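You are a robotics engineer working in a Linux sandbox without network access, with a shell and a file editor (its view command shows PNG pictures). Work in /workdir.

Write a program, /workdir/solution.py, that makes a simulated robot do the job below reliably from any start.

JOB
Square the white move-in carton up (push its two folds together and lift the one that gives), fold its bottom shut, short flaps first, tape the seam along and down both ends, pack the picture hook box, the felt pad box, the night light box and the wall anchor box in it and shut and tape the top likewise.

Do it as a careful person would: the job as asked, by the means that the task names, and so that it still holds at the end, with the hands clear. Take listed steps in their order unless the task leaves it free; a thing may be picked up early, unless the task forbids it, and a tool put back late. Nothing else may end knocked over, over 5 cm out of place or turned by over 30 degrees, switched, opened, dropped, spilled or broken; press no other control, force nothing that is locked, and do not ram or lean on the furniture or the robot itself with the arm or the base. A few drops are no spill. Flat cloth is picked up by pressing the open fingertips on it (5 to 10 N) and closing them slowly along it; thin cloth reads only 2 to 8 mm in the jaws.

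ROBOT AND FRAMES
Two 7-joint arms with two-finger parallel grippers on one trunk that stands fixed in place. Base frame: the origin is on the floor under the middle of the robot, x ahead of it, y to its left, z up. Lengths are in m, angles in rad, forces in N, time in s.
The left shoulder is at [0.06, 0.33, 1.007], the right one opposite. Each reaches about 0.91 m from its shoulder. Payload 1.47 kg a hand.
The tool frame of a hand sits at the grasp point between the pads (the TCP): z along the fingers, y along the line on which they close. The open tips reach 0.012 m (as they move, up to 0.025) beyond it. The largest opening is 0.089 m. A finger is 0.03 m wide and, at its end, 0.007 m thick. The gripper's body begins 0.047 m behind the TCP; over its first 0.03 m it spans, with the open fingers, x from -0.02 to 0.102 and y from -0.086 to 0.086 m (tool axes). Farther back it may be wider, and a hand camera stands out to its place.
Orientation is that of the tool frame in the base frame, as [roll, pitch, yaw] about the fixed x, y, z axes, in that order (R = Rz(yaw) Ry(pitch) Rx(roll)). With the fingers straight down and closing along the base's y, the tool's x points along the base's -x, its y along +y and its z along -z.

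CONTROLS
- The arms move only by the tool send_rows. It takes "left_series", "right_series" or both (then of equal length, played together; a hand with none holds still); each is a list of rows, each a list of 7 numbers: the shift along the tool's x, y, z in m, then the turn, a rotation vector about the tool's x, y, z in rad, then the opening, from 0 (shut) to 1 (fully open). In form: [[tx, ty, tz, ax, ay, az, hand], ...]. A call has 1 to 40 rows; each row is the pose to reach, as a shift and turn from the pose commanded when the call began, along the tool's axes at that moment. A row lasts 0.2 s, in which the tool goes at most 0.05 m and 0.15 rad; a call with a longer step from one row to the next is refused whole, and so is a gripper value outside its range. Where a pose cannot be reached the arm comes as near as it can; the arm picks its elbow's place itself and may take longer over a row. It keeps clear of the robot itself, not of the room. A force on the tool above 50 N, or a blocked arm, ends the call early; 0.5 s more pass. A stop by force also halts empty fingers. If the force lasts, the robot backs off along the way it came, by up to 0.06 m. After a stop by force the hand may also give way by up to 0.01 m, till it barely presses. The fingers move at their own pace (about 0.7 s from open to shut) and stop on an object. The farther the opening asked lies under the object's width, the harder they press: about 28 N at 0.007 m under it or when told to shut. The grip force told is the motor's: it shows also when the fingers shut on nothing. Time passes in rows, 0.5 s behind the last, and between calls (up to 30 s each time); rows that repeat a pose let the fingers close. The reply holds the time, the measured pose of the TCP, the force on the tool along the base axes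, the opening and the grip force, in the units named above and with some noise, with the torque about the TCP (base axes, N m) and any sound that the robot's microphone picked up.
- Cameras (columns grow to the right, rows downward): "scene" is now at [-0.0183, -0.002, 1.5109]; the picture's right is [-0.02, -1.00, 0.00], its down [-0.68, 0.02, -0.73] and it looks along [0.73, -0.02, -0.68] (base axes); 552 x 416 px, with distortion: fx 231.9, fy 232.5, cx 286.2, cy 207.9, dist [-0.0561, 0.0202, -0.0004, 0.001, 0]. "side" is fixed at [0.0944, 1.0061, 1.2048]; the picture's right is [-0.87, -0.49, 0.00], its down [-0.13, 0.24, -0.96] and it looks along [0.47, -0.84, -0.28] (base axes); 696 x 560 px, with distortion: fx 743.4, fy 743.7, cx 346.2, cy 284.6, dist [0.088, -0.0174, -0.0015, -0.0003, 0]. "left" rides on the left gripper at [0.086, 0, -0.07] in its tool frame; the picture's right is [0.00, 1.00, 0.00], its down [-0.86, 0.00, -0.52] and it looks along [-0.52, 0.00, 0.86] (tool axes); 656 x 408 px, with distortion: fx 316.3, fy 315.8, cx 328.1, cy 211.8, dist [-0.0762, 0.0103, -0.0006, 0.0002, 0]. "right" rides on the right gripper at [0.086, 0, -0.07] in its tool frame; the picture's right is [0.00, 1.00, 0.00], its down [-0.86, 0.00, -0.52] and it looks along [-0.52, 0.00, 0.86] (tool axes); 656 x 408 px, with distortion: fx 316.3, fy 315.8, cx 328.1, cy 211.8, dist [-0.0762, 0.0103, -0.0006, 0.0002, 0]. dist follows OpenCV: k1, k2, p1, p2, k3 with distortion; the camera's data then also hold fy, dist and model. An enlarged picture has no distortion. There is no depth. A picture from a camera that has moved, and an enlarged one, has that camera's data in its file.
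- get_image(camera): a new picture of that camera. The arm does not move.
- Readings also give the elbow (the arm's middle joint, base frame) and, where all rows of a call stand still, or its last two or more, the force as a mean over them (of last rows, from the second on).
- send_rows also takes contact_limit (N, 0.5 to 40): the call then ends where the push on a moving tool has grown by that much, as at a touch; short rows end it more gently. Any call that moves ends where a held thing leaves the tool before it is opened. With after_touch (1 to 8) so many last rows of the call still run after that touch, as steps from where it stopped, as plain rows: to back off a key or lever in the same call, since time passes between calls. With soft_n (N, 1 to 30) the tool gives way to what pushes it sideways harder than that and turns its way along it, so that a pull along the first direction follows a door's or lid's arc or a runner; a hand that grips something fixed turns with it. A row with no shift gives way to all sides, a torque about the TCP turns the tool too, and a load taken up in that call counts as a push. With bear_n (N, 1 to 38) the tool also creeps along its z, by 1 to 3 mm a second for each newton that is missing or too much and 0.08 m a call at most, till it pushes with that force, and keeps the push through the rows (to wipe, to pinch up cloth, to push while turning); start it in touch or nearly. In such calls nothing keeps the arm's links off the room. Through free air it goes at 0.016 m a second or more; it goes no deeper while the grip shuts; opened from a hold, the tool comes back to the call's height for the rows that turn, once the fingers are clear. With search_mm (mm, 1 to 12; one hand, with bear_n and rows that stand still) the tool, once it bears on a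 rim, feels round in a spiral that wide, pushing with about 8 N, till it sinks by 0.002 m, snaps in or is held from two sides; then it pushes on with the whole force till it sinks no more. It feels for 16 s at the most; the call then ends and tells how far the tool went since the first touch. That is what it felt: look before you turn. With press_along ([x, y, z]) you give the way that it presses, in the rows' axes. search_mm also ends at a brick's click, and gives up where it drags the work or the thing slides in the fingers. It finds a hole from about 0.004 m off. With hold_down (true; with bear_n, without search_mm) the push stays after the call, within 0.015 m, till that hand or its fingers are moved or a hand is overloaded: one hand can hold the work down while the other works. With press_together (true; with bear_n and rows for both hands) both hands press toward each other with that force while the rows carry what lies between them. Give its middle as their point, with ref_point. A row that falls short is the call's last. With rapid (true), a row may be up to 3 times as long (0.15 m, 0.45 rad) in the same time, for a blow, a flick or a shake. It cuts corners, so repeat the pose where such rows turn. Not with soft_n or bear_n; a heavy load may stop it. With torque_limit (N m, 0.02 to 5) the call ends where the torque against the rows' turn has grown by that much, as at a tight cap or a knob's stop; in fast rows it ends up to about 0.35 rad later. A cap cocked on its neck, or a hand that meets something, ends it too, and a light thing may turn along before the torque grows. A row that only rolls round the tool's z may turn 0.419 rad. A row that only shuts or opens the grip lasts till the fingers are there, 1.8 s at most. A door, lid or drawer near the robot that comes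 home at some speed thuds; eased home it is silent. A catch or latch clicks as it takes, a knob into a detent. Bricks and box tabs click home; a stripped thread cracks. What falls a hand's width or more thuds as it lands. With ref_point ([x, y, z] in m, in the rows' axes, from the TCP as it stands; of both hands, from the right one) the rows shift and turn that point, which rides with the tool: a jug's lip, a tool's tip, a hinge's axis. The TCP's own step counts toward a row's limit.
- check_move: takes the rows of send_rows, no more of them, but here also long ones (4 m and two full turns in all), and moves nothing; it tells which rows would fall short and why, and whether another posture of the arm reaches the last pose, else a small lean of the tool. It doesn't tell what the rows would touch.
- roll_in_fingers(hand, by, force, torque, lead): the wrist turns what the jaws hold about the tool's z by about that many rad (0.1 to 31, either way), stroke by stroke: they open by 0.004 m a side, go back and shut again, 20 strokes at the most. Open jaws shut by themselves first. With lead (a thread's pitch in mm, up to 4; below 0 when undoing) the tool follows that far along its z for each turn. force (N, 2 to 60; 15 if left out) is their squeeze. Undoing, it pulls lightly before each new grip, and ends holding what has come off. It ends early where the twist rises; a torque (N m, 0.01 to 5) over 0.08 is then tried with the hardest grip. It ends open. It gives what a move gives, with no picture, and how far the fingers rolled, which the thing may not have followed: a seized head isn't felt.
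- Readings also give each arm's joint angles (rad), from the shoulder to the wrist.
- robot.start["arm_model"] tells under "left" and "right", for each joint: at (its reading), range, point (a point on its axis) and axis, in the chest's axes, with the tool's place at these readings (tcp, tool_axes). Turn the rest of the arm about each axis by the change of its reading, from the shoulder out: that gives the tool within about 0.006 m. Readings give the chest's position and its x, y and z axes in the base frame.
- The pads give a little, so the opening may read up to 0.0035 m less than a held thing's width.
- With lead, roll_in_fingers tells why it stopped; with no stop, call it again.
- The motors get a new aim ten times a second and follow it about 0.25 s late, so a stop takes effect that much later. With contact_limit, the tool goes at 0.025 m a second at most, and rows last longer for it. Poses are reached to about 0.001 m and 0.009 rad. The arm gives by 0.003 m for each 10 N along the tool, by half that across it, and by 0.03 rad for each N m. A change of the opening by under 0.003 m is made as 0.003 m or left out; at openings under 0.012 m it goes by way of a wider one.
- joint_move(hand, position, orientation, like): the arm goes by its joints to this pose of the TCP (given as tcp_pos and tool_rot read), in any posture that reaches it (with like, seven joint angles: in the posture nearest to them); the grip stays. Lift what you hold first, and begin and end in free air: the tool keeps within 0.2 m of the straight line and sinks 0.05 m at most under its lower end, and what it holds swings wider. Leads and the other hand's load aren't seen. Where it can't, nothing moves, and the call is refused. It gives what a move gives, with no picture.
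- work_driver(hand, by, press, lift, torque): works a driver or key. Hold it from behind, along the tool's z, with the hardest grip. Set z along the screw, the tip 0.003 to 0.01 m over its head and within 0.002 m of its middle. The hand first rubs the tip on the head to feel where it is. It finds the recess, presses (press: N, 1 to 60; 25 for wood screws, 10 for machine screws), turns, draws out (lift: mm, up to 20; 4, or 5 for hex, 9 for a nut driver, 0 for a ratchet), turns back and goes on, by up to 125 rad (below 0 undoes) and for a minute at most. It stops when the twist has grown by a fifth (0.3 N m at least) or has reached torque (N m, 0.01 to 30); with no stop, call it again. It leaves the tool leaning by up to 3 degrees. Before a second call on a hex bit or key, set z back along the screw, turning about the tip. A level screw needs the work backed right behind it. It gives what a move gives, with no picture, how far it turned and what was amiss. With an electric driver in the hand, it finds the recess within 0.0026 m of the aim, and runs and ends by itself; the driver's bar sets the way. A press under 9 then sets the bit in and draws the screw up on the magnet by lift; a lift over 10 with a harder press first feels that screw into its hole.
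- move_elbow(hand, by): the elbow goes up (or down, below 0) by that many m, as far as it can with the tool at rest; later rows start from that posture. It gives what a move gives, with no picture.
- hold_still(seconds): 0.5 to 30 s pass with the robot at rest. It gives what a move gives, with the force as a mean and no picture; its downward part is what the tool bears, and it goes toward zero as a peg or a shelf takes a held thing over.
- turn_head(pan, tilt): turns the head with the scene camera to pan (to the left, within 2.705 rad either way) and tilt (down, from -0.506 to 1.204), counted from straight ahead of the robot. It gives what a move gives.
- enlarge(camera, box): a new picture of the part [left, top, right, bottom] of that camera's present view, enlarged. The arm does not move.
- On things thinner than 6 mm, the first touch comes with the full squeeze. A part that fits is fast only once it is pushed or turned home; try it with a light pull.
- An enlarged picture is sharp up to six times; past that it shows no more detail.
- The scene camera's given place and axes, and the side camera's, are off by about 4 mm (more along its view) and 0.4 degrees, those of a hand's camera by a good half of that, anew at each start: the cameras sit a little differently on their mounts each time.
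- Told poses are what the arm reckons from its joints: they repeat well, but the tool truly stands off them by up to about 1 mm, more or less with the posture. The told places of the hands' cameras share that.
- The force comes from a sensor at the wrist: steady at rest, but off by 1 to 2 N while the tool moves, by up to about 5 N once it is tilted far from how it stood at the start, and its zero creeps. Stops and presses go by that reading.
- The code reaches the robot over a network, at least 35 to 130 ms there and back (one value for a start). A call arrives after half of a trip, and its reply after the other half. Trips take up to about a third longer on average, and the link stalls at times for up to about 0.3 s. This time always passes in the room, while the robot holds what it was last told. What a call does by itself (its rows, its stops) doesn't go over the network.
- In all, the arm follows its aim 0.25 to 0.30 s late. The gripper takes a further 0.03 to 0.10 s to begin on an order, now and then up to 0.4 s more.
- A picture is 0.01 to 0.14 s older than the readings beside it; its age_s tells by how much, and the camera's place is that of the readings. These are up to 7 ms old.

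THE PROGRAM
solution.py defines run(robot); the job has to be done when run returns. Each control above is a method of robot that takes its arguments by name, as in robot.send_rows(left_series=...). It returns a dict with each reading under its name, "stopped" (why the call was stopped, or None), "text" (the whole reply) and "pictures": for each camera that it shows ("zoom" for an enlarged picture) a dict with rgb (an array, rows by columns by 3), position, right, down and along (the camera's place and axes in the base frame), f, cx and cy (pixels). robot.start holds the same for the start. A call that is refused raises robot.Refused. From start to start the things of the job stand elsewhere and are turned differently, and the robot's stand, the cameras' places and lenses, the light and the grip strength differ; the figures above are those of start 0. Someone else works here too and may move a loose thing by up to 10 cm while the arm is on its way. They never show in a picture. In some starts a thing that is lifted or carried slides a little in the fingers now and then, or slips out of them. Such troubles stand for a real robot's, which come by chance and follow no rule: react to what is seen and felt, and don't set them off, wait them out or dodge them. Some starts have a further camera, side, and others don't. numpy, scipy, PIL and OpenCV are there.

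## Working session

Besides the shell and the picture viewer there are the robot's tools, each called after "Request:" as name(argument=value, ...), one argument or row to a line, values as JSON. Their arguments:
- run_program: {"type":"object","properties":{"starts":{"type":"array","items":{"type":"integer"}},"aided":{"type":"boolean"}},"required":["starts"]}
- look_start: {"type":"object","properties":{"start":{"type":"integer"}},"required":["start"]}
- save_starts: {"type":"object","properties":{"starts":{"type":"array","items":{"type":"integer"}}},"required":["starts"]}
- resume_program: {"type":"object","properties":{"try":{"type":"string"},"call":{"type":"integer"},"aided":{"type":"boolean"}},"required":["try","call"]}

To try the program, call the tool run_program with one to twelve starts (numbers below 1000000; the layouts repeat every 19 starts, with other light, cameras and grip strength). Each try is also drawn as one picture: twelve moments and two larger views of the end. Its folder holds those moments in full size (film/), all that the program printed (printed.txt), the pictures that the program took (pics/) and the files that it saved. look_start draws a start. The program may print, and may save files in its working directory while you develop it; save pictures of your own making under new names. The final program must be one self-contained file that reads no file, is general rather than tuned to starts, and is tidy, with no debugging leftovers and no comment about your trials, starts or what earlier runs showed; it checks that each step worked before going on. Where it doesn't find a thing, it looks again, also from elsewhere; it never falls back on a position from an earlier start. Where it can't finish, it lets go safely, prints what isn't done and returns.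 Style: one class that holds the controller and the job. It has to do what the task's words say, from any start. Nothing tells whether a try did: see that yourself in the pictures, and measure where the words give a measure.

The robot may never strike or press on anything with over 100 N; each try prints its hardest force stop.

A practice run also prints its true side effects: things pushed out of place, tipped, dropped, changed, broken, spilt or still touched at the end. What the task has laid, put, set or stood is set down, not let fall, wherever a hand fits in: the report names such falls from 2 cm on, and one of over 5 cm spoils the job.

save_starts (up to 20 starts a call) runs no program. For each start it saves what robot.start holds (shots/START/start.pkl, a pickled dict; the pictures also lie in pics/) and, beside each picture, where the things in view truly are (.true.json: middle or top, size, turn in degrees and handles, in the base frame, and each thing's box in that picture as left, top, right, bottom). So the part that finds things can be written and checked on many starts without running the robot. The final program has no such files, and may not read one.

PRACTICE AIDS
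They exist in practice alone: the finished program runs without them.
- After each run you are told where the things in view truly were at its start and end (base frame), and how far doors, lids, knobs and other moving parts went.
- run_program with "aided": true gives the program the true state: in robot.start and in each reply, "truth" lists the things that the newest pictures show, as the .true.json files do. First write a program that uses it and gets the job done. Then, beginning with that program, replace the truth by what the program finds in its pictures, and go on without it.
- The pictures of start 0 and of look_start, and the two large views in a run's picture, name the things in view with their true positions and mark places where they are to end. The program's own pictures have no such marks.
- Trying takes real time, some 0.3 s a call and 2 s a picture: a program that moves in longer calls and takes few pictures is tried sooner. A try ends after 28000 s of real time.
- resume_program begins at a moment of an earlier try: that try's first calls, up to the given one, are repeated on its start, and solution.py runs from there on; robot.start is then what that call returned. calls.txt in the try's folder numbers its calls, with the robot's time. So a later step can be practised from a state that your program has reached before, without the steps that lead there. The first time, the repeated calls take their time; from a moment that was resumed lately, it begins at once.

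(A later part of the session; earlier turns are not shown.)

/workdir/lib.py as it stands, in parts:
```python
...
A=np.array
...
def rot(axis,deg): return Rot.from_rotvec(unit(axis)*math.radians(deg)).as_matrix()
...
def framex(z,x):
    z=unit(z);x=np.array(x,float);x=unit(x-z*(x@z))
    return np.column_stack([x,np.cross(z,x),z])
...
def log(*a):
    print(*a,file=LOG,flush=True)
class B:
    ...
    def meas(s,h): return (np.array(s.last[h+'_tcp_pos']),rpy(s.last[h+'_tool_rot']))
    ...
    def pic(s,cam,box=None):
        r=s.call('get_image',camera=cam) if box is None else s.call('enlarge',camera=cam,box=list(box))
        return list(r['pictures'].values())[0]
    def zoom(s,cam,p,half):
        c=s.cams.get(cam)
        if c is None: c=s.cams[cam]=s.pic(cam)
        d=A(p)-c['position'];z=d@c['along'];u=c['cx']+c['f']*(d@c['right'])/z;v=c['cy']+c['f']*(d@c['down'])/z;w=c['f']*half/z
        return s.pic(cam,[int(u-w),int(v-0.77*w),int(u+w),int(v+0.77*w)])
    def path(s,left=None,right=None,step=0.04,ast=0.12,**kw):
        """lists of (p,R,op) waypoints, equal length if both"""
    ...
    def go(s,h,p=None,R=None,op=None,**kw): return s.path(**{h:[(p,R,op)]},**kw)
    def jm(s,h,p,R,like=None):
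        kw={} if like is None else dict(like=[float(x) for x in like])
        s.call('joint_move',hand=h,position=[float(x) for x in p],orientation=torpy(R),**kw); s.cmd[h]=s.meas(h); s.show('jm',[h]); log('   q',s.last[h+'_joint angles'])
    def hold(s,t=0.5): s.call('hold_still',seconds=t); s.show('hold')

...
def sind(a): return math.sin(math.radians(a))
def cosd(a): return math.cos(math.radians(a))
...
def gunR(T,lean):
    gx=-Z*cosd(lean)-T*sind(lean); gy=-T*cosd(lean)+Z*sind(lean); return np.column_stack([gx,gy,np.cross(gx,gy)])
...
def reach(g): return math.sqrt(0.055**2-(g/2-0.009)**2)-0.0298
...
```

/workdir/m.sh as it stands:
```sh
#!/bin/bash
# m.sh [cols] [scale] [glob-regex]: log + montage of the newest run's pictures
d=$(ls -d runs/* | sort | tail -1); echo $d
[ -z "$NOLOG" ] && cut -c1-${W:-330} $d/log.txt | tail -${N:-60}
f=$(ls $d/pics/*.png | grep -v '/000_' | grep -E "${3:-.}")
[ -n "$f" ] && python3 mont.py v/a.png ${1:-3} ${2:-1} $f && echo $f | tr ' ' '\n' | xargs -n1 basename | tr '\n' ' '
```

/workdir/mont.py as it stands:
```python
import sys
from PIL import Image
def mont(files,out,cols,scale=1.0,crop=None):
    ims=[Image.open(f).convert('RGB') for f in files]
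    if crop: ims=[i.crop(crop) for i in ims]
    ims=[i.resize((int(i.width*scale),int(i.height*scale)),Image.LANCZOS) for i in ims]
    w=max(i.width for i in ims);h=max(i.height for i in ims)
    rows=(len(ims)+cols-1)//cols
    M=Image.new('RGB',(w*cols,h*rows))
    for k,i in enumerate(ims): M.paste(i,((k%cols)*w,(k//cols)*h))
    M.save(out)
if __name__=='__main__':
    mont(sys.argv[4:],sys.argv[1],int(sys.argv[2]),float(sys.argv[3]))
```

Request:
resume_program(
  try="016_start1",
  call=67,
  aided=true,
)

```text
start 1: the program ran to its end; ended at 175 s after 17 calls; force stops 4, the hardest at 78 N; side effects: mk carton front bottom is still touched; picture: runs/017_start1/film.png
truly, at the start (base frame, m): picture hook box middle [0.652, 0.213, 0.766], turned -79.0 degrees; white move-in carton inside top [0.545, -0.23, 0.818], turned -90.0 degrees; felt pad box middle [0.674, 0.099, 0.763], turned -79.0 degrees; night light box middle [0.75, 0.233, 0.768], turned -79.0 degrees; wall anchor box middle [0.772, 0.119, 0.765], turned -79.0 degrees; white move-in carton left bottom flap middle [0.505, -0.195, 0.748], turned to 0.0 degrees (shut 90.0, open 0.0); white move-in carton front bottom flap middle [0.501, -0.23, 0.742], turned to 0.0 degrees (shut 90.0, open 0.0); white move-in carton left wall middle [0.59, -0.195, 0.748], turned to 2.0 degrees (shut 90.0, open 0.0); white move-in carton back bottom flap middle [0.501, -0.38, 0.751], turned to 0.0 degrees (shut 90.0, open 0.0); white move-in carton right bottom flap middle [0.505, -0.415, 0.744], turned to -0.0 degrees (shut 90.0, open 0.0); white move-in carton back wall middle [0.59, -0.38, 0.751], turned to 178.0 degrees (shut 90.0, open 0.0); white move-in carton left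 top flap middle [0.675, -0.195, 0.748], turned to 0.0 degrees (shut 90.0, open 0.0); white move-in carton front top flap middle [0.679, -0.23, 0.742], turned to 0.0 degrees (shut 90.0, open 0.0); white move-in carton right wall middle [0.59, -0.415, 0.744], turned to 2.0 degrees (shut 90.0, open 0.0); white move-in carton back top flap middle [0.679, -0.38, 0.751], turned to 0.0 degrees (shut 90.0, open 0.0); white move-in carton right top flap middle [0.675, -0.415, 0.744], turned to -0.0 degrees (shut 90.0, open 0.0)
truly, at the end (base frame, m): white move-in carton middle [0.459, -0.189, 0.869], turned -105.0 degrees; picture hook box middle [0.652, 0.213, 0.766], turned -79.0 degrees; white move-in carton inside top [0.533, -0.207, 0.913], turned -105.0 degrees; felt pad box middle [0.674, 0.099, 0.763], turned -79.0 degrees; night light box middle [0.75, 0.233, 0.768], turned -79.0 degrees; wall anchor box middle [0.772, 0.119, 0.765], turned -79.0 degrees; white move-in carton left bottom flap middle [0.55, -0.138, 0.915], turned to 89.0 degrees (shut 90.0, open 0.0); white move-in carton front bottom flap middle [0.493, -0.197, 0.933], turned to 68.6 degrees (shut 90.0, open 0.0); white move-in carton left wall middle [0.561, -0.102, 0.866], turned to 88.2 degrees (shut 90.0, open 0.0); white move-in carton back bottom flap middle [0.585, -0.225, 0.95], turned to 36.3 degrees (shut 90.0, open 0.0); white move-in carton right bottom flap middle [0.515, -0.281, 0.918], turned to 87.7 degrees (shut 90.0, open 0.0); white move-in carton back wall middle [0.606, -0.232, 0.869], turned to 91.8 degrees (shut 90.0, open 0.0); white move-in carton left top flap middle [0.56, -0.104, 0.781], turned to -0.0 degrees (shut 90.0, open 0.0); white move-in carton front top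 flap middle [0.456, -0.19, 0.78], turned to -2.6 degrees (shut 90.0, open 0.0); white move-in carton right wall middle [0.504, -0.319, 0.871], turned to 88.2 degrees (shut 90.0, open 0.0); white move-in carton back top flap middle [0.603, -0.233, 0.78], turned to 3.4 degrees (shut 90.0, open 0.0)
truly, parts that move: white move-in carton left bottom flap turns from 90 (shut) to 0 (open) degrees: 0 at the start, 0 to 135.9 on the way, 89 at the end; white move-in carton front bottom flap turns from 90 (shut) to 0 (open) degrees: 0 at the start, 0 to 68.6 on the way, 68.6 at the end; white move-in carton left wall turns from 90 (shut) to 0 (open) degrees: 2 at the start, 2 to 90.2 on the way, 88.2 at the end; white move-in carton back bottom flap turns from 90 (shut) to 0 (open) degrees: 0 at the start, 0 to 36.8 on the way, 36.3 at the end; white move-in carton right bottom flap turns from 90 (shut) to 0 (open) degrees: -0 at the start, -0 to 132.6 on the way, 87.7 at the end; white move-in carton back wall turns from 90 (shut) to 0 (open) degrees: 178 at the start, 89.8 to 178 on the way, 91.8 at the end; white move-in carton left top flap turns from 90 (shut) to 0 (open) degrees: 0 at the start, 0 to 0 on the way, -0 at the end; white move-in carton front top flap turns from 90 (shut) to 0 (open) degrees: 0 at the start, -2.6 to 1.6 on the way, -2.6 at the end
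```

```bash
cd /workdir; W=300 ./m.sh 4 0.8 zoom
```

```text
runs/017_start1
1 t=141.4 L[0.4153, -0.1814, 0.9995] F[-0.5, 1.0, -1.3] w0.0 R[0.625, -0.2415, 0.9992] F[-0.1, 0.3, 0.0] w0.0  | C[0.444, -0.21, 0.866]y-89.0t90 ktf=0.7 ftf=1.2 lbf=82.3 lw=87.8 rbf=80.2 rw=87.8
2 t=142.8 L[0.4523, -0.1839, 0.9966] F[-17.9, 7.6, 4.8] w0.0 R[0.5848, -0.2501, 0.9974] F[17.1, -6.5, 0.7] w0.0  lerr[-0.0111 -0.0027  0.0039] rerr[ 0.0072 -0.0073  0.0047] | C[0.443, -0.209, 0.866]y-97.0t90 kbf=19.7 ktf=0.7 fbf=18.3 lbf=82.2 lw=90 rbf=80.9 rw=90
3 t=144.2 L[0.4558, -0.1857, 0.9964] F[-4.5, 4.0, 0.6] w0.0 R[0.5812, -0.2582, 0.998] F[4.7, -1.7, -0.2] w0.0  left OFF 0.0371 0.036 right OFF 0.0379 0.078 stopped in row 4 (left hand): the force on the tool passed its limit at 62 N (the readings | C[0.444, -0.21, 0.866]y-100.0t90 kbf=20.4 fbf=19.8 
6 t=145.5 L[0.46, -0.188, 0.9952] F[-4.8, 3.6, 0.9] w0.0 R[0.5802, -0.2615, 0.9975] F[5.0, -1.3, 1.1] w0.0  left OFF 0.0552 0.038 right OFF 0.0587 0.088 stopped in row 3 (left hand): the force on the tool passed its limit at 78 N (the readings | C[0.445, -0.211, 0.866]y-101.0t90 kbf=21.9 fbf=22.1 lb
7 t=146.6 L[0.4635, -0.19, 0.9942] F[-4.6, 4.5, 2.0] w0.0 R[0.578, -0.2649, 0.9973] F[3.8, -2.0, 0.7] w0.0  left OFF 0.0621 0.049 right OFF 0.0677 0.109 stopped in row 3 (left hand): the force on the tool passed its limit at 60 N (the readings | C[0.447, -0.212, 0.866]y-102.0t90 kbf=23.7 fbf=23.9 ft
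9 t=167.2 L[0.4637, -0.1903, 0.9941] F[-4.4, 3.5, 1.5] w0.0 R[0.578, -0.265, 0.9973] F[4.3, -1.9, 0.6] w0.0 hold | C[0.447, -0.212, 0.866]y-102.0t90 kbf=23.8 fbf=24 ftf=0.6 lbf=83.1 lw=89.9 rbf=83.2 rw=89.9
10 t=168.3 L[0.4659, -0.1941, 0.9915] F[-0.4, -1.0, -4.1] w0.0 R[0.5734, -0.2641, 0.9934] F[0.1, 1.3, -1.8] w0.0  left OFF 0.0147 0.055 right OFF 0.0223 0.100 stopped in row 3 (left hand): the force on the tool passed its limit at 56 N (the readings | C[0.449, -0.191, 0.866]y-105.0t90 kbf=36.8 fbf=3
11 t=170.0 L[0.468, -0.1618, 1.0311] F[-0.6, 1.2, -1.2] w0.0 R[0.5753, -0.4146, 1.0945] F[0.4, 0.5, 0.0] w0.0  lerr[ 0.0026  0.0023 -0.0004] | C[0.45, -0.19, 0.866]y-106.0t90 kbf=36.7 fbf=36.6 ftf=0.8 lbf=86.5 lw=89.2 rbf=86.5 rw=89.2
13 t=171.3 L[0.522, -0.1405, 1.0012] F[-0.7, 1.0, -1.1] w0.0701  lerr[ 0.0027  0.0025 -0.0004] | C[0.45, -0.19, 0.866]y-106.0t90 kbf=36.7 fbf=36.6 ftf=0.8 lbf=86.5 lw=89.2 rbf=86.5 rw=89.2
14 t=172.7 L[0.5215, -0.1405, 0.9636] F[-1.4, 1.4, 2.1] w0.0703  lerr[0.0022 0.0025 0.002 ] | C[0.451, -0.19, 0.866]y-106.0t90 kbf=36.7 ktf=0.7 fbf=41.9 ftf=0.6 lbf=86.8 lw=89.4 rbf=86.3 rw=89.4
15 t=174.2 L[0.5203, -0.1443, 0.9493] F[-2.8, -1.2, 7.1] w0.0716  lerr[ 0.001  -0.0013  0.0077] | C[0.454, -0.19, 0.867]y-105.0t90 kbf=36.5 ktf=1.6 fbf=65.1 lbf=88.7 lw=88.5 rbf=87.4 rw=88.5
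16 t=175.0 L[0.5198, -0.1438, 0.9451] F[-3.6, -1.1, 6.9] w0.0725  lerr[ 0.0005 -0.0008  0.0075] | C[0.458, -0.189, 0.868]y-105.0t90 kbf=36.3 ktf=3.4 fbf=68.6 ftf=-2.6 lbf=89 lw=88.2 rbf=87.7 rw=88.2
088_zoom.png 094_zoom.png 097_zoom.png 102_zoom.png 107_zoom.png 
```

View /workdir/v/a.png

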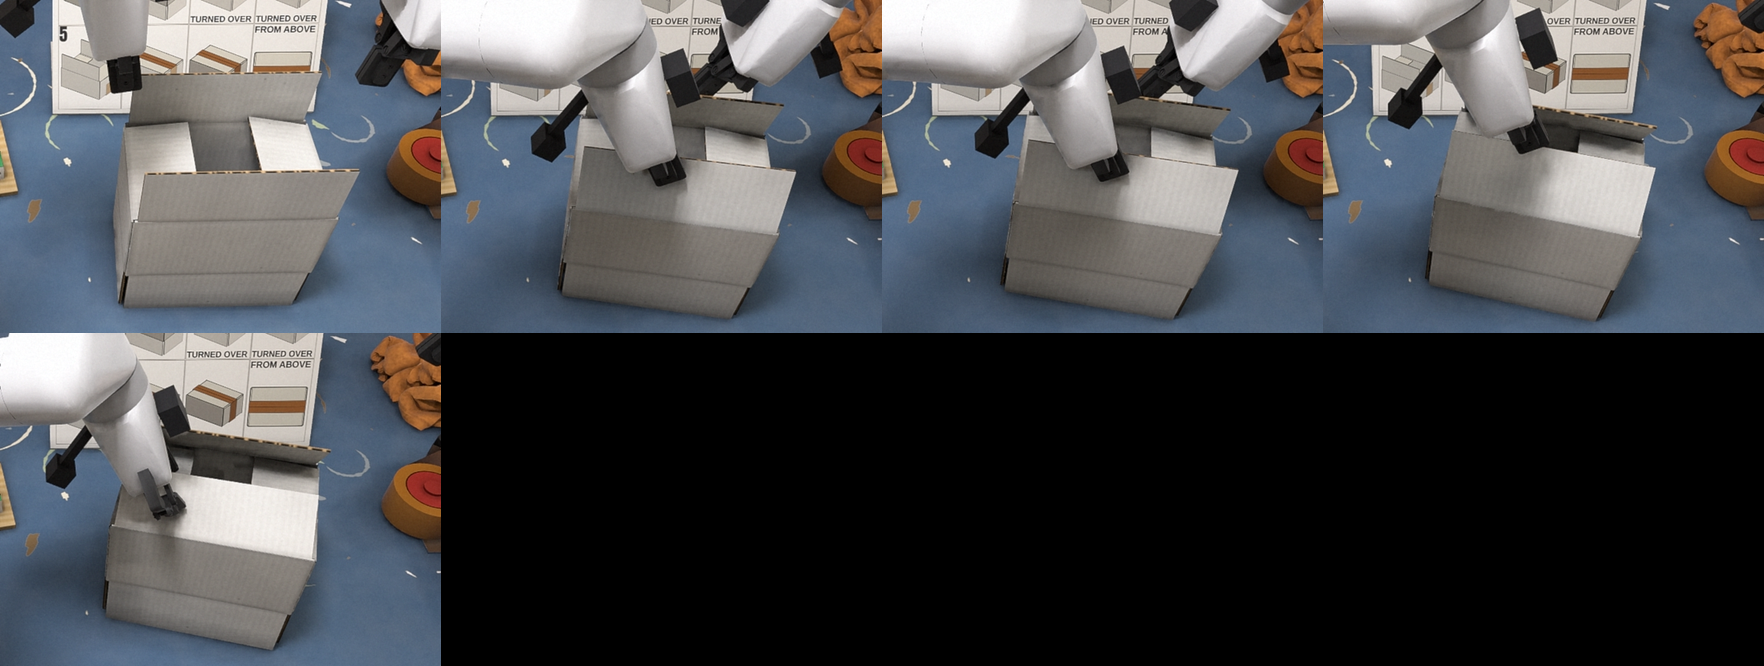

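```bash
cd /workdir
cat >> lib.py <<'EOF'
def shortarc(b,c,u,a0,a1,r=0.055):
    def S(s,th,r=r,off=0.0):
        lean=np.interp(th,[90,140],[10,2])
        R=framex(-s*u*sind(lean)-Z*cosd(lean),s*u)
        P=c+s*u*0.1095+r*(-s*sind(th)*u+cosd(th)*Z)+(0.0035+off)*(s*cosd(th)*u+sind(th)*Z)
        return (P-R[:,2]*0.0245+R[:,0]*np.interp(th,[70,90],[0.011,-0.011]),R,0)
    if a0 is None:
        b.path(left=[(S(-1,0,0.13,0.02)),S(-1,0,off=0.02)],right=[S(1,0,0.13,0.02),S(1,0,off=0.02)]); a0=-5
    T=np.linspace(a0,a1,int(abs(a1-a0)/10)+2)[1:]
    b.path(left=[S(-1,t) for t in T],right=[S(1,t) for t in T])
def longarc(b,c,u,a0,a1,r=0.055):
    h=np.cross(Z,u)
    def S(s,th,r=r,off=0.0):
        R=framex(-s*u*sind(30)-Z*cosd(30),s*u)
        P=c+s*u*0.012+s*h*0.075+r*(-s*sind(th)*h+cosd(th)*Z)+(0.0035+off)*(s*cosd(th)*h+sind(th)*Z)
        return (P-R[:,2]*0.0245-R[:,0]*0.011+s*h*0.006*(th<80),R,0)
    if a0 is None:
        b.path(left=[(S(-1,0,0.13,0.02)),S(-1,0,off=0.02)],right=[S(1,0,0.13,0.02),S(1,0,off=0.02)]); a0=-5
    T=np.linspace(a0,a1,int(abs(a1-a0)/10)+2)[1:]
    b.path(left=[S(-1,t) for t in T],right=[S(1,t) for t in T])
    return np.linalg.norm(b.last['left_ft_force'])
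EOF
cat > e.py <<'EOF'
def run(robot):
    b=B(robot)
    c=A([0.52,-0.21,0.913]); u=A([cosd(-89),sind(-89),0]); h=np.cross(Z,u)
    shortarc(b,c,u,None,140); shortarc(b,c,u,140,150)
    b.zoom('scene',c,0.25)
    for t in(5,10,20,30):
        b.hold(t); shortarc(b,c,u,150,60)
        if min(b.T['C left bottom flap']['now'],b.T['C right bottom flap']['now'])>90 or t==30: break
        shortarc(b,c,u,60,150)
    b.path(left=[(b.cmd['left'][0]+Z*0.1-u*0.05,)],right=[(b.cmd['right'][0]+Z*0.1+u*0.05,)])
    b.zoom('scene',c,0.25)
    c=A(b.T['C inside']['top']);c[2]=0.9165
    if longarc(b,c,u,None,25)>12: return
    longarc(b,c,u,25,60)
    b.zoom('scene',c,0.25)
    longarc(b,c,u,60,85,r=0.048)
    b.zoom('scene',c,0.25)
    b.hold(10)
    longarc(b,c,u,85,30)
    b.path(left=[(b.cmd['left'][0]+Z*0.04-u*0.03,)],right=[(b.cmd['right'][0]+Z*0.1+u*0.15,)])
    b.zoom('scene',c,0.25)
    R=b.cmd['left'][1]
    def H(z,g=0.07): return (c-u*0.07+Z*(z+0.0035)-R[:,2]*reach(g)-R[:,0]*0.011,R,g/0.089)
    b.path(left=[H(0.08),H(0.06)])
    b.path(left=[H(0.02)],step=0.01)
    b.path(left=[H(0.0)],step=0.005)
    b.path(left=[H(-0.008)],step=0.005)
    b.zoom('scene',c,0.25)
EOF
cat lib.py e.py > solution.py
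```

```text
(no output)
```

Request:
resume_program(
  try="015_start1",
  call=45,
  aided=true,
)

```text
start 1: the program ran to its end; ended at 187 s after 33 calls; force stops 0; side effects: mk carton back bottom is still touched; mk carton front bottom is still touched; picture: runs/018_start1/film.png
truly, at the start (base frame, m): picture hook box middle [0.652, 0.213, 0.766], turned -79.0 degrees; white move-in carton inside top [0.545, -0.23, 0.818], turned -90.0 degrees; felt pad box middle [0.674, 0.099, 0.763], turned -79.0 degrees; night light box middle [0.75, 0.233, 0.768], turned -79.0 degrees; wall anchor box middle [0.772, 0.119, 0.765], turned -79.0 degrees; white move-in carton left bottom flap middle [0.505, -0.195, 0.748], turned to 0.0 degrees (shut 90.0, open 0.0); white move-in carton front bottom flap middle [0.501, -0.23, 0.742], turned to 0.0 degrees (shut 90.0, open 0.0); white move-in carton left wall middle [0.59, -0.195, 0.748], turned to 2.0 degrees (shut 90.0, open 0.0); white move-in carton back bottom flap middle [0.501, -0.38, 0.751], turned to 0.0 degrees (shut 90.0, open 0.0); white move-in carton right bottom flap middle [0.505, -0.415, 0.744], turned to -0.0 degrees (shut 90.0, open 0.0); white move-in carton back wall middle [0.59, -0.38, 0.751], turned to 178.0 degrees (shut 90.0, open 0.0); white move-in carton left top flap middle [0.675, -0.195, 0.748], turned to 0.0 degrees (shut 90.0, open 0.0); white move-in carton front top flap middle [0.679, -0.23, 0.742], turned to 0.0 degrees (shut 90.0, open 0.0); white move-in carton right wall middle [0.59, -0.415, 0.744], turned to 2.0 degrees (shut 90.0, open 0.0); white move-in carton back top flap middle [0.679, -0.38, 0.751], turned to 0.0 degrees (shut 90.0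, open 0.0); white move-in carton right top flap middle [0.675, -0.415, 0.744], turned to -0.0 degrees (shut 90.0, open 0.0)
truly, at the end (base frame, m): white move-in carton middle [0.448, -0.192, 0.866], turned -100.0 degrees; picture hook box middle [0.652, 0.213, 0.766], turned -79.0 degrees; white move-in carton inside top [0.523, -0.205, 0.911], turned -100.0 degrees; felt pad box middle [0.674, 0.099, 0.763], turned -79.0 degrees; night light box middle [0.75, 0.233, 0.768], turned -79.0 degrees; wall anchor box middle [0.772, 0.119, 0.765], turned -79.0 degrees; white move-in carton left bottom flap middle [0.534, -0.136, 0.912], turned to 92.5 degrees (shut 90.0, open 0.0); white move-in carton front bottom flap middle [0.485, -0.199, 0.921], turned to 84.4 degrees (shut 90.0, open 0.0); white move-in carton back bottom flap middle [0.56, -0.218, 0.92], turned to 85.5 degrees (shut 90.0, open 0.0); white move-in carton left wall middle [0.542, -0.098, 0.866], turned to 87.4 degrees (shut 90.0, open 0.0); white move-in carton back wall middle [0.598, -0.225, 0.866], turned to 92.6 degrees (shut 90.0, open 0.0); white move-in carton right bottom flap middle [0.511, -0.281, 0.914], turned to 89.6 degrees (shut 90.0, open 0.0); white move-in carton left top flap middle [0.542, -0.098, 0.782], turned to -0.0 degrees (shut 90.0, open 0.0); white move-in carton front top flap middle [0.448, -0.192, 0.778], turned to 1.1 degrees (shut 90.0, open 0.0); white move-in carton right wall middle [0.503, -0.319, 0.866], turned to 87.4 degrees (shut 90.0, open 0.0); white move-in carton back top flap middle [0.597, -0.225, 0.778], turned to 1.6 degrees (shut 90.0, open 0.0)
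truly, parts that move: white move-in carton left bottom flap turns from 90 (shut) to 0 (open) degrees: 0 at the start, 0 to 152.2 on the way, 92.5 at the end; white move-in carton front bottom flap turns from 90 (shut) to 0 (open) degrees: 0 at the start, 0 to 84.4 on the way, 84.4 at the end; white move-in carton left wall turns from 90 (shut) to 0 (open) degrees: 2 at the start, 2 to 92.4 on the way, 87.4 at the end; white move-in carton back bottom flap turns from 90 (shut) to 0 (open) degrees: 0 at the start, 0 to 85.5 on the way, 85.5 at the end; white move-in carton right bottom flap turns from 90 (shut) to 0 (open) degrees: -0 at the start, -0 to 147 on the way, 89.6 at the end; white move-in carton back wall turns from 90 (shut) to 0 (open) degrees: 178 at the start, 87.6 to 178 on the way, 92.6 at the end; white move-in carton left top flap turns from 90 (shut) to 0 (open) degrees: 0 at the start, 0 to 0 on the way, -0 at the end; white move-in carton front top flap turns from 90 (shut) to 0 (open) degrees: 0 at the start, 0 to 1.6 on the way, 1.1 at the end
```

```bash
cd /workdir; W=300 ./m.sh 3 0.8 zoom
```

```text
runs/018_start1
1 t=68.2 L[0.5177, -0.0622, 0.9901] F[-0.2, 0.3, -0.9] w0.0 R[0.5231, -0.3579, 0.9903] F[0.1, 0.0, -0.1] w0.0  | C[0.443, -0.211, 0.866]y-89.0t90 ftf=1.6 lw=90.2 rbf=1.4 rw=90.2
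2 t=71.8 L[0.5194, -0.151, 0.9008] F[-0.4, -1.0, 2.8] w0.0 R[0.5212, -0.2696, 0.899] F[0.0, 2.4, 2.3] w0.0  lerr[ 0.0005 -0.0023  0.0028] | C[0.444, -0.212, 0.866]y-90.0t90 lbf=139 lw=88.9 rbf=135 rw=88.9
3 t=72.8 L[0.5193, -0.1422, 0.8939] F[0.5, -2.0, 2.0] w0.0 R[0.5213, -0.2776, 0.892] F[0.6, 2.9, 1.1] w0.0  | C[0.444, -0.212, 0.866]y-90.0t90 lbf=151 lw=88.8 rbf=145.9 rw=88.8
6 t=78.6 L[0.5193, -0.142, 0.893] F[-0.1, -1.4, 1.3] w0.0 R[0.5212, -0.278, 0.8917] F[0.6, 2.7, 0.8] w0.0 hold | C[0.444, -0.212, 0.866]y-90.0t90 ftf=1.6 lbf=152.1 lw=88.8 rbf=146.3 rw=88.8
7 t=81.2 L[0.5189, -0.1314, 0.9661] F[-0.3, 0.4, -0.6] w0.0 R[0.5212, -0.2891, 0.9661] F[-0.1, 0.3, 0.5] w0.0  | C[0.444, -0.212, 0.866]y-90.0t90 ftf=1.4 lbf=90.3 lw=88.5 rbf=86.8 rw=88.5
8 t=83.8 L[0.5182, -0.1426, 0.8925] F[-0.9, -2.0, 0.9] w0.0 R[0.5211, -0.2784, 0.892] F[0.7, 2.5, 1.0] w0.0  | C[0.444, -0.211, 0.866]y-90.0t90 ftf=1.3 lbf=151.3 lw=88 rbf=146.8 rw=88
9 t=94.4 L[0.5185, -0.1425, 0.8924] F[-0.9, -2.1, 0.3] w0.0 R[0.5211, -0.2786, 0.8919] F[0.3, 2.7, 0.5] w0.0 hold | C[0.444, -0.211, 0.866]y-90.0t90 ftf=1.3 lbf=151.5 lw=88.1 rbf=147 rw=88.1
10 t=97.0 L[0.519, -0.1314, 0.966] F[-0.3, 0.3, -0.7] w0.0 R[0.5214, -0.2888, 0.9657] F[0.0, 0.4, 0.1] w0.0  | C[0.444, -0.21, 0.866]y-90.0t90 ftf=1.2 lbf=91.9 lw=87.9 rbf=89.2 rw=87.9
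11 t=99.7 L[0.5191, -0.1417, 0.8926] F[-0.1, -1.6, 1.4] w0.0 R[0.5211, -0.2787, 0.892] F[0.0, 2.6, 1.0] w0.0  | C[0.444, -0.21, 0.866]y-90.0t90 ftf=1.2 lbf=152.1 lw=87.5 rbf=146.9 rw=87.5
12 t=120.2 L[0.5191, -0.1419, 0.8926] F[-0.5, -1.3, 0.9] w0.0 R[0.5213, -0.2789, 0.8922] F[-0.2, 2.2, 0.5] w0.0 hold | C[0.444, -0.21, 0.866]y-90.0t90 ftf=1.2 lbf=152.1 lw=87.5 rbf=146.8 rw=87.5
13 t=122.9 L[0.5189, -0.1316, 0.9657] F[-0.4, 0.2, -1.0] w0.0 R[0.5221, -0.2886, 0.9657] F[0.0, 0.2, -0.3] w0.0  | C[0.444, -0.21, 0.866]y-90.0t90 ftf=1.1 lbf=92.6 lw=87.4 rbf=89.2 rw=87.4
14 t=125.5 L[0.5188, -0.1422, 0.8927] F[-0.6, -1.4, 0.7] w0.0 R[0.5213, -0.2786, 0.8923] F[0.6, 2.1, 1.6] w0.0  | C[0.444, -0.21, 0.866]y-89.0t90 ktf=0.7 ftf=0.9 lbf=152.2 lw=86.4 rbf=146.5 rw=86.4
15 t=156.1 L[0.5189, -0.1424, 0.8928] F[-0.8, -1.4, 0.4] w0.0 R[0.5214, -0.2789, 0.8921] F[-0.1, 1.9, 1.6] w0.0 hold | C[0.444, -0.21, 0.866]y-89.0t90 ktf=0.7 ftf=0.9 lbf=151.9 lw=86.4 rbf=147 rw=86.4
16 t=158.7 L[0.5186, -0.1312, 0.9663] F[-0.4, 0.3, -1.0] w0.0 R[0.5219, -0.2888, 0.9662] F[-0.2, 0.1, -0.2] w0.0  | C[0.443, -0.208, 0.866]y-90.0t90 ktf=0.7 ftf=0.9 lbf=97.5 lw=87.4 rbf=97.4 rw=87.4
17 t=160.8 L[0.5178, -0.0819, 1.0654] F[-0.4, 0.3, -0.7] w0.0 R[0.5225, -0.339, 1.0644] F[0.1, 0.3, 0.1] w0.0  | C[0.443, -0.208, 0.866]y-90.0t90 ktf=0.7 ftf=0.9 lbf=97.5 lw=87.4 rbf=97.4 rw=87.4
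19 t=162.7 L[0.4156, -0.1994, 0.9976] F[-0.8, 1.3, -1.0] w0.0 R[0.6268, -0.2244, 0.9971] F[0.0, 0.2, 0.4] w0.0  | C[0.443, -0.208, 0.866]y-90.0t90 ktf=0.7 ftf=0.9 lbf=97.5 lw=87.4 rbf=97.4 rw=87.4
20 t=164.1 L[0.4553, -0.2001, 0.9932] F[-7.1, 2.6, -1.3] w0.0 R[0.585, -0.2275, 0.9938] F[6.6, -1.2, -0.7] w0.0  lerr[-0.0045 -0.0018 -0.0013] rerr[ 0.0028 -0.0018 -0.0007] | C[0.444, -0.205, 0.866]y-98.0t90 kbf=22.7 ktf=0.7 fbf=23.7 ftf=0.8 lbf=92.5 lw=92.4 rbf=89.2 rw=92.4
21 t=165.5 L[0.4817, -0.2005, 0.9756] F[-7.3, 1.2, 2.1] w0.0 R[0.5597, -0.227, 0.9755] F[6.6, 0.9, 3.2] w0.0  lerr[-0.0039 -0.0026  0.0019] rerr[ 0.0033 -0.0009  0.0018] | C[0.446, -0.2, 0.866]y-100.0t90 kbf=54.2 ktf=1.3 fbf=54.4 ftf=0.8 lbf=92.5 lw=90.6 rbf=89.2 rw=90.6
23 t=166.9 L[0.4913, -0.2006, 0.9548] F[-4.1, 0.0, 3.1] w0.0 R[0.5515, -0.2266, 0.9536] F[3.5, 0.3, 4.6] w0.0  lerr[-0.002  -0.0028  0.0039] rerr[ 0.0028 -0.0004  0.0027] | C[0.446, -0.2, 0.866]y-100.0t90 kbf=82 ktf=1.3 fbf=81.9 ftf=0.8 lbf=92.5 lw=90.4 rbf=89.2 rw=90.4
25 t=177.5 L[0.4918, -0.2004, 0.9546] F[-3.9, 0.0, 3.2] w0.0 R[0.5511, -0.2266, 0.9532] F[3.2, 0.8, 4.4] w0.0 hold | C[0.446, -0.2, 0.866]y-100.0t90 kbf=82.4 ktf=1.3 fbf=82 ftf=0.8 lbf=92.5 lw=90.4 rbf=89.2 rw=90.4
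26 t=180.2 L[0.4641, -0.1983, 0.9934] F[-0.6, 0.7, -1.7] w0.0 R[0.5786, -0.2255, 0.9923] F[0.1, 0.3, -0.2] w0.0  | C[0.445, -0.2, 0.866]y-100.0t90 kbf=48 ktf=1.1 fbf=47.7 ftf=1.1 lbf=92.5 lw=90.2 rbf=89.2 rw=90.2
27 t=181.8 L[0.4634, -0.1679, 1.0334] F[-0.8, 0.8, -1.6] w0.0 R[0.5802, -0.3759, 1.0924] F[0.1, 0.5, -0.1] w0.0  | C[0.445, -0.2, 0.866]y-100.0t90 kbf=48 ktf=1.1 fbf=47.7 ftf=1.1 lbf=92.5 lw=90.2 rbf=89.2 rw=90.2
29 t=183.2 L[0.5196, -0.1422, 1.0021] F[-0.6, 0.6, -1.4] w0.0701  | C[0.445, -0.2, 0.866]y-100.0t90 kbf=48 ktf=1.1 fbf=47.7 ftf=1.1 lbf=92.5 lw=90.2 rbf=89.2 rw=90.2
30 t=184.7 L[0.5201, -0.1426, 0.9659] F[-0.9, 1.6, 3.6] w0.0703  lerr[ 0.0003 -0.0004  0.0042] | C[0.448, -0.192, 0.866]y-100.0t90 kbf=67.2 ktf=1.7 fbf=49.8 ftf=1.1 lbf=92.5 lw=87.4 rbf=89.2 rw=87.4
31 t=186.1 L[0.5218, -0.1435, 0.9507] F[0.0, -0.2, 8.8] w0.0716  lerr[ 0.002  -0.0013  0.009 ] | C[0.448, -0.192, 0.866]y-100.0t90 kbf=80.2 ktf=1.6 fbf=74.2 ftf=1.1 lbf=92.5 lw=87.4 rbf=89.5 rw=87.4
32 t=187.1 L[0.522, -0.144, 0.9448] F[-0.4, 0.6, 10.4] w0.072  lerr[ 0.0022 -0.0018  0.0111] | C[0.448, -0.192, 0.866]y-100.0t90 kbf=85.5 ktf=1.6 fbf=84.3 ftf=1.1 lbf=92.5 lw=87.4 rbf=89.6 rw=87.4
065_zoom.png 084_zoom.png 089_zoom.png 091_zoom.png 096_zoom.png 102_zoom.png 
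```

View /workdir/v/a.png

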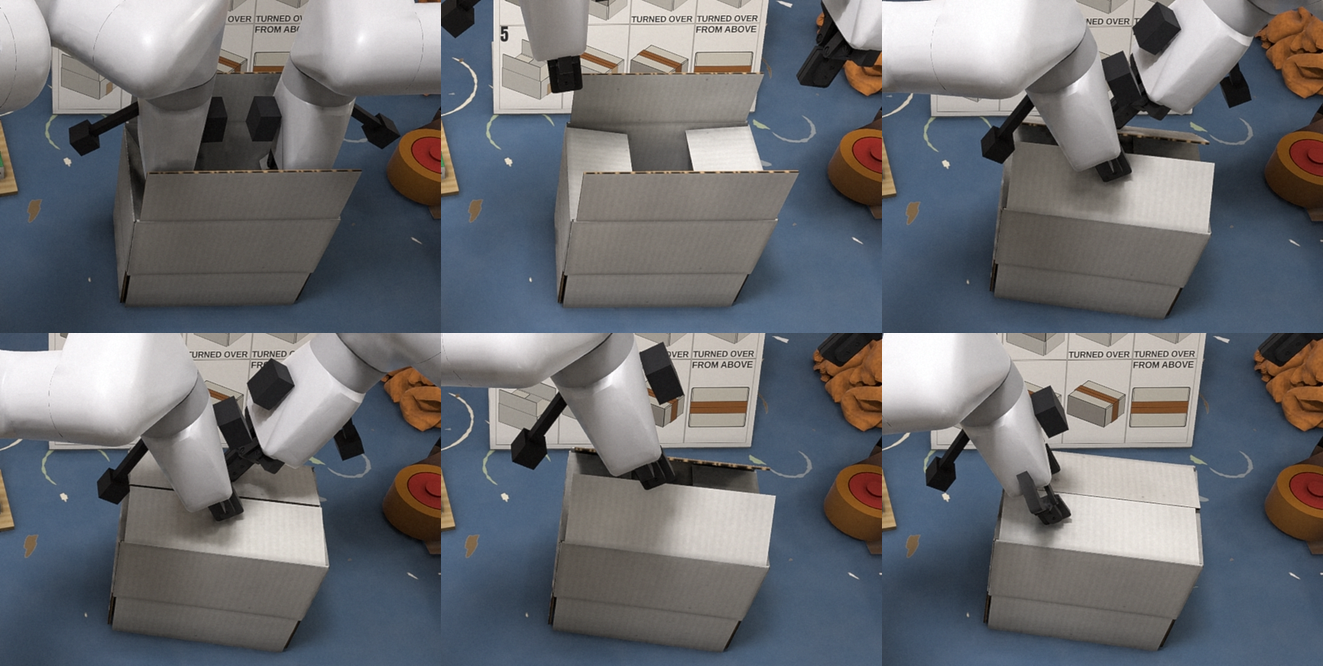

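```bash
cd /workdir
tail -1 runs/018_start1/calls.txt; sed -n '/^def run/,$p' runs/008_start1/solution.py;  sed -n '/^def run/,$p' runs/009_start1/solution.py; cut -c1-200 runs/009_start1/log.txt | head -12
```

```text
78 187.2 s enlarge
def run(robot):
    b=B(robot)
    Rg=framex([sind(45),0,-cosd(45)],[0,0,1]); g=A([0.562,-0.592,0.773]); off=A([0.76,-0.625,0.77])-g
    b.jm('right',g+[-0.04,0,0.12],Rg,like=[-0.46,0.5,-0.42,2.04,-1.52,-0.71,1.])
    b.pic('right')
    b.go('right',g+[-0.04,0,0.04],op=0.55); b.hold()
    b.go('right',g,step=0.02)
    b.go('right',op=0)
    b.pic('right')
    b.go('right',g+[0,0,0.06],step=0.01); b.hold(); log(b.last['right_wrist_torque'],b.last['right_finger_force'],b.cur.get('red tape gun'))
    b.zoom('scene',[0.62,-0.55,0.83],0.25)
    b.go('right',g+[-0.03,0.1,0.33],step=0.03)
    T=A([0,1.,0])
    def pose(p,lean): G=gunR(T,lean); return A(p)-G@off,G@Rg
    b.jm('right',*pose([0.59,-0.44,0.86],0),like=[0.89,-0.28,-1.03,2.47,-1.12,0.09,-2.28]); b.hold()
    log(b.last['right_wrist_torque'],b.cur.get('red tape gun'))
    b.zoom('scene',[0.59,-0.44,0.9],0.25); b.zoom('side',[0.59,-0.44,0.9],0.25); b.pic('right')
    log(b.cur.get('red tape gun'))
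def run(robot):
    b=B(robot)
    Rg=framex([sind(45),0,-cosd(45)],[0,0,1]); g=A([0.562,-0.592,0.773]); off=A([0.76,-0.625,0.77])-g
    T=A([0,1.,0])
    def pose(p,lean): G=gunR(T,lean); return A(p)-G@off,G@Rg
    p1,R1=pose([0.59,-0.44,0.86],0); p0=b.cmd['right'][0]
    b.path(right=[(p0+(p1-p0)*k/6,Rg@rot(Z,-30*k)) for k in range(1,7)]); b.hold()
    log(b.last['right_joint angles'],b.last['right_wrist_torque'],b.cur.get('red tape gun'))
    b.go('right',*pose([0.59,-0.45,0.78],0))
    RL=framex([0.3,-0.4,-1],[1,0,0])
    b.jm('left',tip([0.59,-0.16,0.85],RL),RL); b.go('left',tip([0.59,-0.16,0.76],RL),op=0)
    b.go('left',tip([0.59,-0.16,0.74],RL),contact_limit=4,step=0.002)
    b.go('left',b.cmd['left'][0]-[0,0,0.004])
    b.go('right',*pose([0.59,-0.45,0.755],0),contact_limit=3,step=0.002)
    b.zoom('scene',[0.59,-0.44,0.8],0.2)
    b.go('right',b.cmd['right'][0]-[0,0,0.002]); b.hold()
    for k in range(4):
        b.go('right',b.cmd['right'][0]+[0,0.025,0],step=0.01); log(b.last['right_wrist_torque'])
    b.zoom('scene',[0.59,-0.40,0.8],0.2)
    for k in range(3):
        b.go('right',b.cmd['right'][0]+[0,0.01,0.01],step=0.01); log(b.last['right_wrist_torque'])
    b.zoom('scene',[0.59,-0.38,0.8],0.2);b.pic('right')
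1 t=20.6 R[0.577, -0.4765, 1.0671] F[0.1, -0.1, -3.2] w0.0221  | lw=2 rw=2 gun[0.579, -0.469, 1.008]y77.0t85
2 t=22.4 R[0.5879, -0.4717, 1.0591] F[-0.3, 0.2, -3.7] w0.0221  | lw=2 rw=2 gun[0.592, -0.49, 1.002]y-40.0t90
3 t=23.4 L[0.476, 0.6363, 1.0362] F[-0.1, 0.4, -0.2] w0.0888 R[0.5877, -0.4726, 1.0586] F[0.1, 0.0, -3.9] w0.0221 hold | lw=2 rw=2 gun[0.592, -0.491, 1.002]y-51.0t90
[-0.192, 0.12, -0.311, 1.749, -2.498, -0.651, -0.88] [0.07, 0.07, 0.02] {'name': 'red tape gun', 'centre': [0.592, -0.491, 1.002], 'size': [0.307, 0.125, 0.058], 'yaw': -51.0, 'tilt': 90, 'foot_top_z'
4 t=24.7 R[0.588, -0.4823, 0.9791] F[-0.1, 0.2, -3.9] w0.0221  | lw=2 rw=2 gun[0.593, -0.501, 0.922]y-40.0t90
5 t=27.8 L[0.584, -0.1506, 0.8718] F[-0.9, 0.3, -0.7] w0.0888 jm | lw=2 rw=2 gun[0.592, -0.5, 0.922]y-44.0t90
   q [0.166, 0.787, 0.707, 1.559, -0.67, 0.552, 1.166]
6 t=29.8 L[0.5835, -0.1519, 0.7828] F[-0.8, 0.5, -0.6] w0.0  | lw=2 rw=2 gun[0.592, -0.501, 0.922]y-41.0t90
7 t=31.8 L[0.5831, -0.1527, 0.7763] F[-0.9, 0.3, 1.0] w0.0  left OFF 0.0145 0.008 stopped in row 7 (left hand): the force on the tool changed by as much as was asked; the c | lw=2 rw=2 gun[0.592, -0.5
8 t=32.6 L[0.5832, -0.1525, 0.7755] F[-2.0, 0.6, 4.6] w0.0  | lw=2 rw=2 gun[0.592, -0.501, 0.922]y-36.0t90
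9 t=35.4 R[0.5873, -0.4827, 0.9628] F[-0.1, 0.0, -2.8] w0.0221  right OFF 0.0098 0.001 stopped in row 11 (right hand): the force on the tool changed by as much as was asked; the | lw=2 rw=2 gun[0.592,
10 pic scene
```

```bash
cd /workdir; cat >> lib.py <<'EOF'
Rg=framex([sind(45),0,-cosd(45)],[0,0,1]); GOFF=A([0.198,-0.033,-0.003])
def gpose(p,T,lean): G=gunR(T,lean); return A(p)-G@GOFF,G@Rg
def roller(b): p,R=b.meas('right'); return p+R@Rg.T@GOFF
EOF
cat > e.py <<'EOF'
def run(robot):
    b=B(robot)
    b.go('left',b.cmd['left'][0]-Z*0.007,step=0.003); b.go('left',b.cmd['left'][0]-Z*0.004,step=0.003)
    g=A([0.562,-0.592,0.773])
    b.jm('right',g+[-0.04,0,0.14],Rg,like=[-0.46,0.5,-0.42,2.04,-1.52,-0.71,1.])
    b.go('right',g+[-0.04,0,0.04],op=0.55)
    b.go('right',g,step=0.02)
    b.go('right',op=0)
    b.go('right',g+[0,0,0.06],step=0.01)
    b.go('right',g+[-0.03,0.02,0.33],step=0.03)
    u=A([cosd(-100),sind(-100),0]); T=-u; w=A([0.503,-0.319,0.92])+u*0.002
    p1,R1=gpose(w+u*0.15-Z*0.03,T,0); p0=b.cmd['right'][0]
    b.path(right=[(p0+(p1-p0)*k/6,rot(Z,-10*k/6)@Rg@rot(Z,-30*k)) for k in range(1,7)]+[(p1,R1)])
    log(b.last['right_joint angles'])
    b.go('right',*gpose(w+u*0.025-Z*0.065,T,0))
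    b.zoom('scene',w,0.25)
    b.go('right',*gpose(w-Z*0.065,T,0),contact_limit=2,step=0.003); log((roller(b)-w)@u)
    b.go('right',b.cmd['right'][0]+T*0.006,step=0.003); b.hold(0.5)
    for k in range(3): b.go('right',b.cmd['right'][0]+Z*0.018,step=0.005)
    b.zoom('scene',w,0.2); b.pic('right')
    b.go('right',*gpose(w+u*0.008+Z*0.005,T,0),step=0.005)
    b.go('right',*gpose(w-u*0.005+Z*0.011,T,0),step=0.005)
    for k in range(3): b.go('right',*gpose(w-u*0.025*(k+1)+Z*0.009,T,0),step=0.008)
    b.zoom('scene',w,0.2); b.pic('right')
EOF
cat lib.py e.py > solution.py
```

```text
(no output)
```

Request:
resume_program(
  try="018_start1",
  call=78,
  aided=true,
)

```text
start 1: the program ran to its end; ended at 229 s after 28 calls; force stops 0; side effects: mk carton back bottom is still touched; mk carton front bottom is still touched; mk gun is still touched; picture: runs/019_start1/film.png
truly, at the start (base frame, m): picture hook box middle [0.652, 0.213, 0.766], turned -79.0 degrees; white move-in carton inside top [0.545, -0.23, 0.818], turned -90.0 degrees; felt pad box middle [0.674, 0.099, 0.763], turned -79.0 degrees; night light box middle [0.75, 0.233, 0.768], turned -79.0 degrees; wall anchor box middle [0.772, 0.119, 0.765], turned -79.0 degrees; white move-in carton left bottom flap middle [0.505, -0.195, 0.748], turned to 0.0 degrees (shut 90.0, open 0.0); white move-in carton front bottom flap middle [0.501, -0.23, 0.742], turned to 0.0 degrees (shut 90.0, open 0.0); white move-in carton left wall middle [0.59, -0.195, 0.748], turned to 2.0 degrees (shut 90.0, open 0.0); white move-in carton back bottom flap middle [0.501, -0.38, 0.751], turned to 0.0 degrees (shut 90.0, open 0.0); white move-in carton right bottom flap middle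 [0.505, -0.415, 0.744], turned to -0.0 degrees (shut 90.0, open 0.0); white move-in carton back wall middle [0.59, -0.38, 0.751], turned to 178.0 degrees (shut 90.0, open 0.0); white move-in carton left top flap middle [0.675, -0.195, 0.748], turned to 0.0 degrees (shut 90.0, open 0.0); white move-in carton front top flap middle [0.679, -0.23, 0.742], turned to 0.0 degrees (shut 90.0, open 0.0); white move-in carton right wall middle [0.59, -0.415, 0.744], turned to 2.0 degrees (shut 90.0, open 0.0); white move-in carton back top flap middle [0.679, -0.38, 0.751], turned to 0.0 degrees (shut 90.0, open 0.0); white move-in carton right top flap middle [0.675, -0.415, 0.744], turned to -0.0 degrees (shut 90.0, open 0.0)
truly, at the end (base frame, m): white move-in carton middle [0.475, -0.136, 0.866], turned -102.0 degrees; picture hook box middle [0.652, 0.213, 0.766], turned -79.0 degrees; felt pad box middle [0.674, 0.099, 0.763], turned -79.0 degrees; night light box middle [0.75, 0.233, 0.768], turned -79.0 degrees; wall anchor box middle [0.772, 0.119, 0.765], turned -79.0 degrees; white move-in carton front bottom flap middle [0.508, -0.143, 0.934], turned to 63.0 degrees (shut 90.0, open 0.0); white move-in carton back bottom flap middle [0.587, -0.167, 0.917], turned to 90.3 degrees (shut 90.0, open 0.0); white move-in carton left bottom flap middle [0.563, -0.083, 0.912], turned to 92.4 degrees (shut 90.0, open 0.0); red tape gun middle [0.507, -0.303, 1.074], turned -81.0 degrees; white move-in carton right bottom flap middle [0.536, -0.228, 0.913], turned to 90.0 degrees (shut 90.0, open 0.0); white move-in carton back wall middle [0.624, -0.174, 0.866], turned to 92.6 degrees (shut 90.0, open 0.0); white move-in carton left wall middle [0.573, -0.046, 0.866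], turned to 87.4 degrees (shut 90.0, open 0.0); white move-in carton right wall middle [0.526, -0.265, 0.866], turned to 87.4 degrees (shut 90.0, open 0.0); white move-in carton front top flap middle [0.474, -0.136, 0.778], turned to -1.3 degrees (shut 90.0, open 0.0); white move-in carton left top flap middle [0.573, -0.046, 0.782], turned to -0.0 degrees (shut 90.0, open 0.0); white move-in carton back top flap middle [0.622, -0.174, 0.778], turned to 2.4 degrees (shut 90.0, open 0.0)
truly, parts that move: white move-in carton left bottom flap turns from 90 (shut) to 0 (open) degrees: 0 at the start, 0 to 152.2 on the way, 92.4 at the end; white move-in carton front bottom flap turns from 90 (shut) to 0 (open) degrees: 0 at the start, 0 to 90.3 on the way, 63 at the end; white move-in carton left wall turns from 90 (shut) to 0 (open) degrees: 2 at the start, 2 to 92.4 on the way, 87.4 at the end; white move-in carton back bottom flap turns from 90 (shut) to 0 (open) degrees: 0 at the start, 0 to 90.3 on the way, 90.3 at the end; white move-in carton right bottom flap turns from 90 (shut) to 0 (open) degrees: -0 at the start, -0 to 147 on the way, 90 at the end; white move-in carton back wall turns from 90 (shut) to 0 (open) degrees: 178 at the start, 87.6 to 178 on the way, 92.6 at the end; white move-in carton left top flap turns from 90 (shut) to 0 (open) degrees: 0 at the start, 0 to 0 on the way, -0 at the end; white move-in carton front top flap turns from 90 (shut) to 0 (open) degrees: 0 at the start, -1.3 to 1.6 on the way, -1.3 at the end
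```

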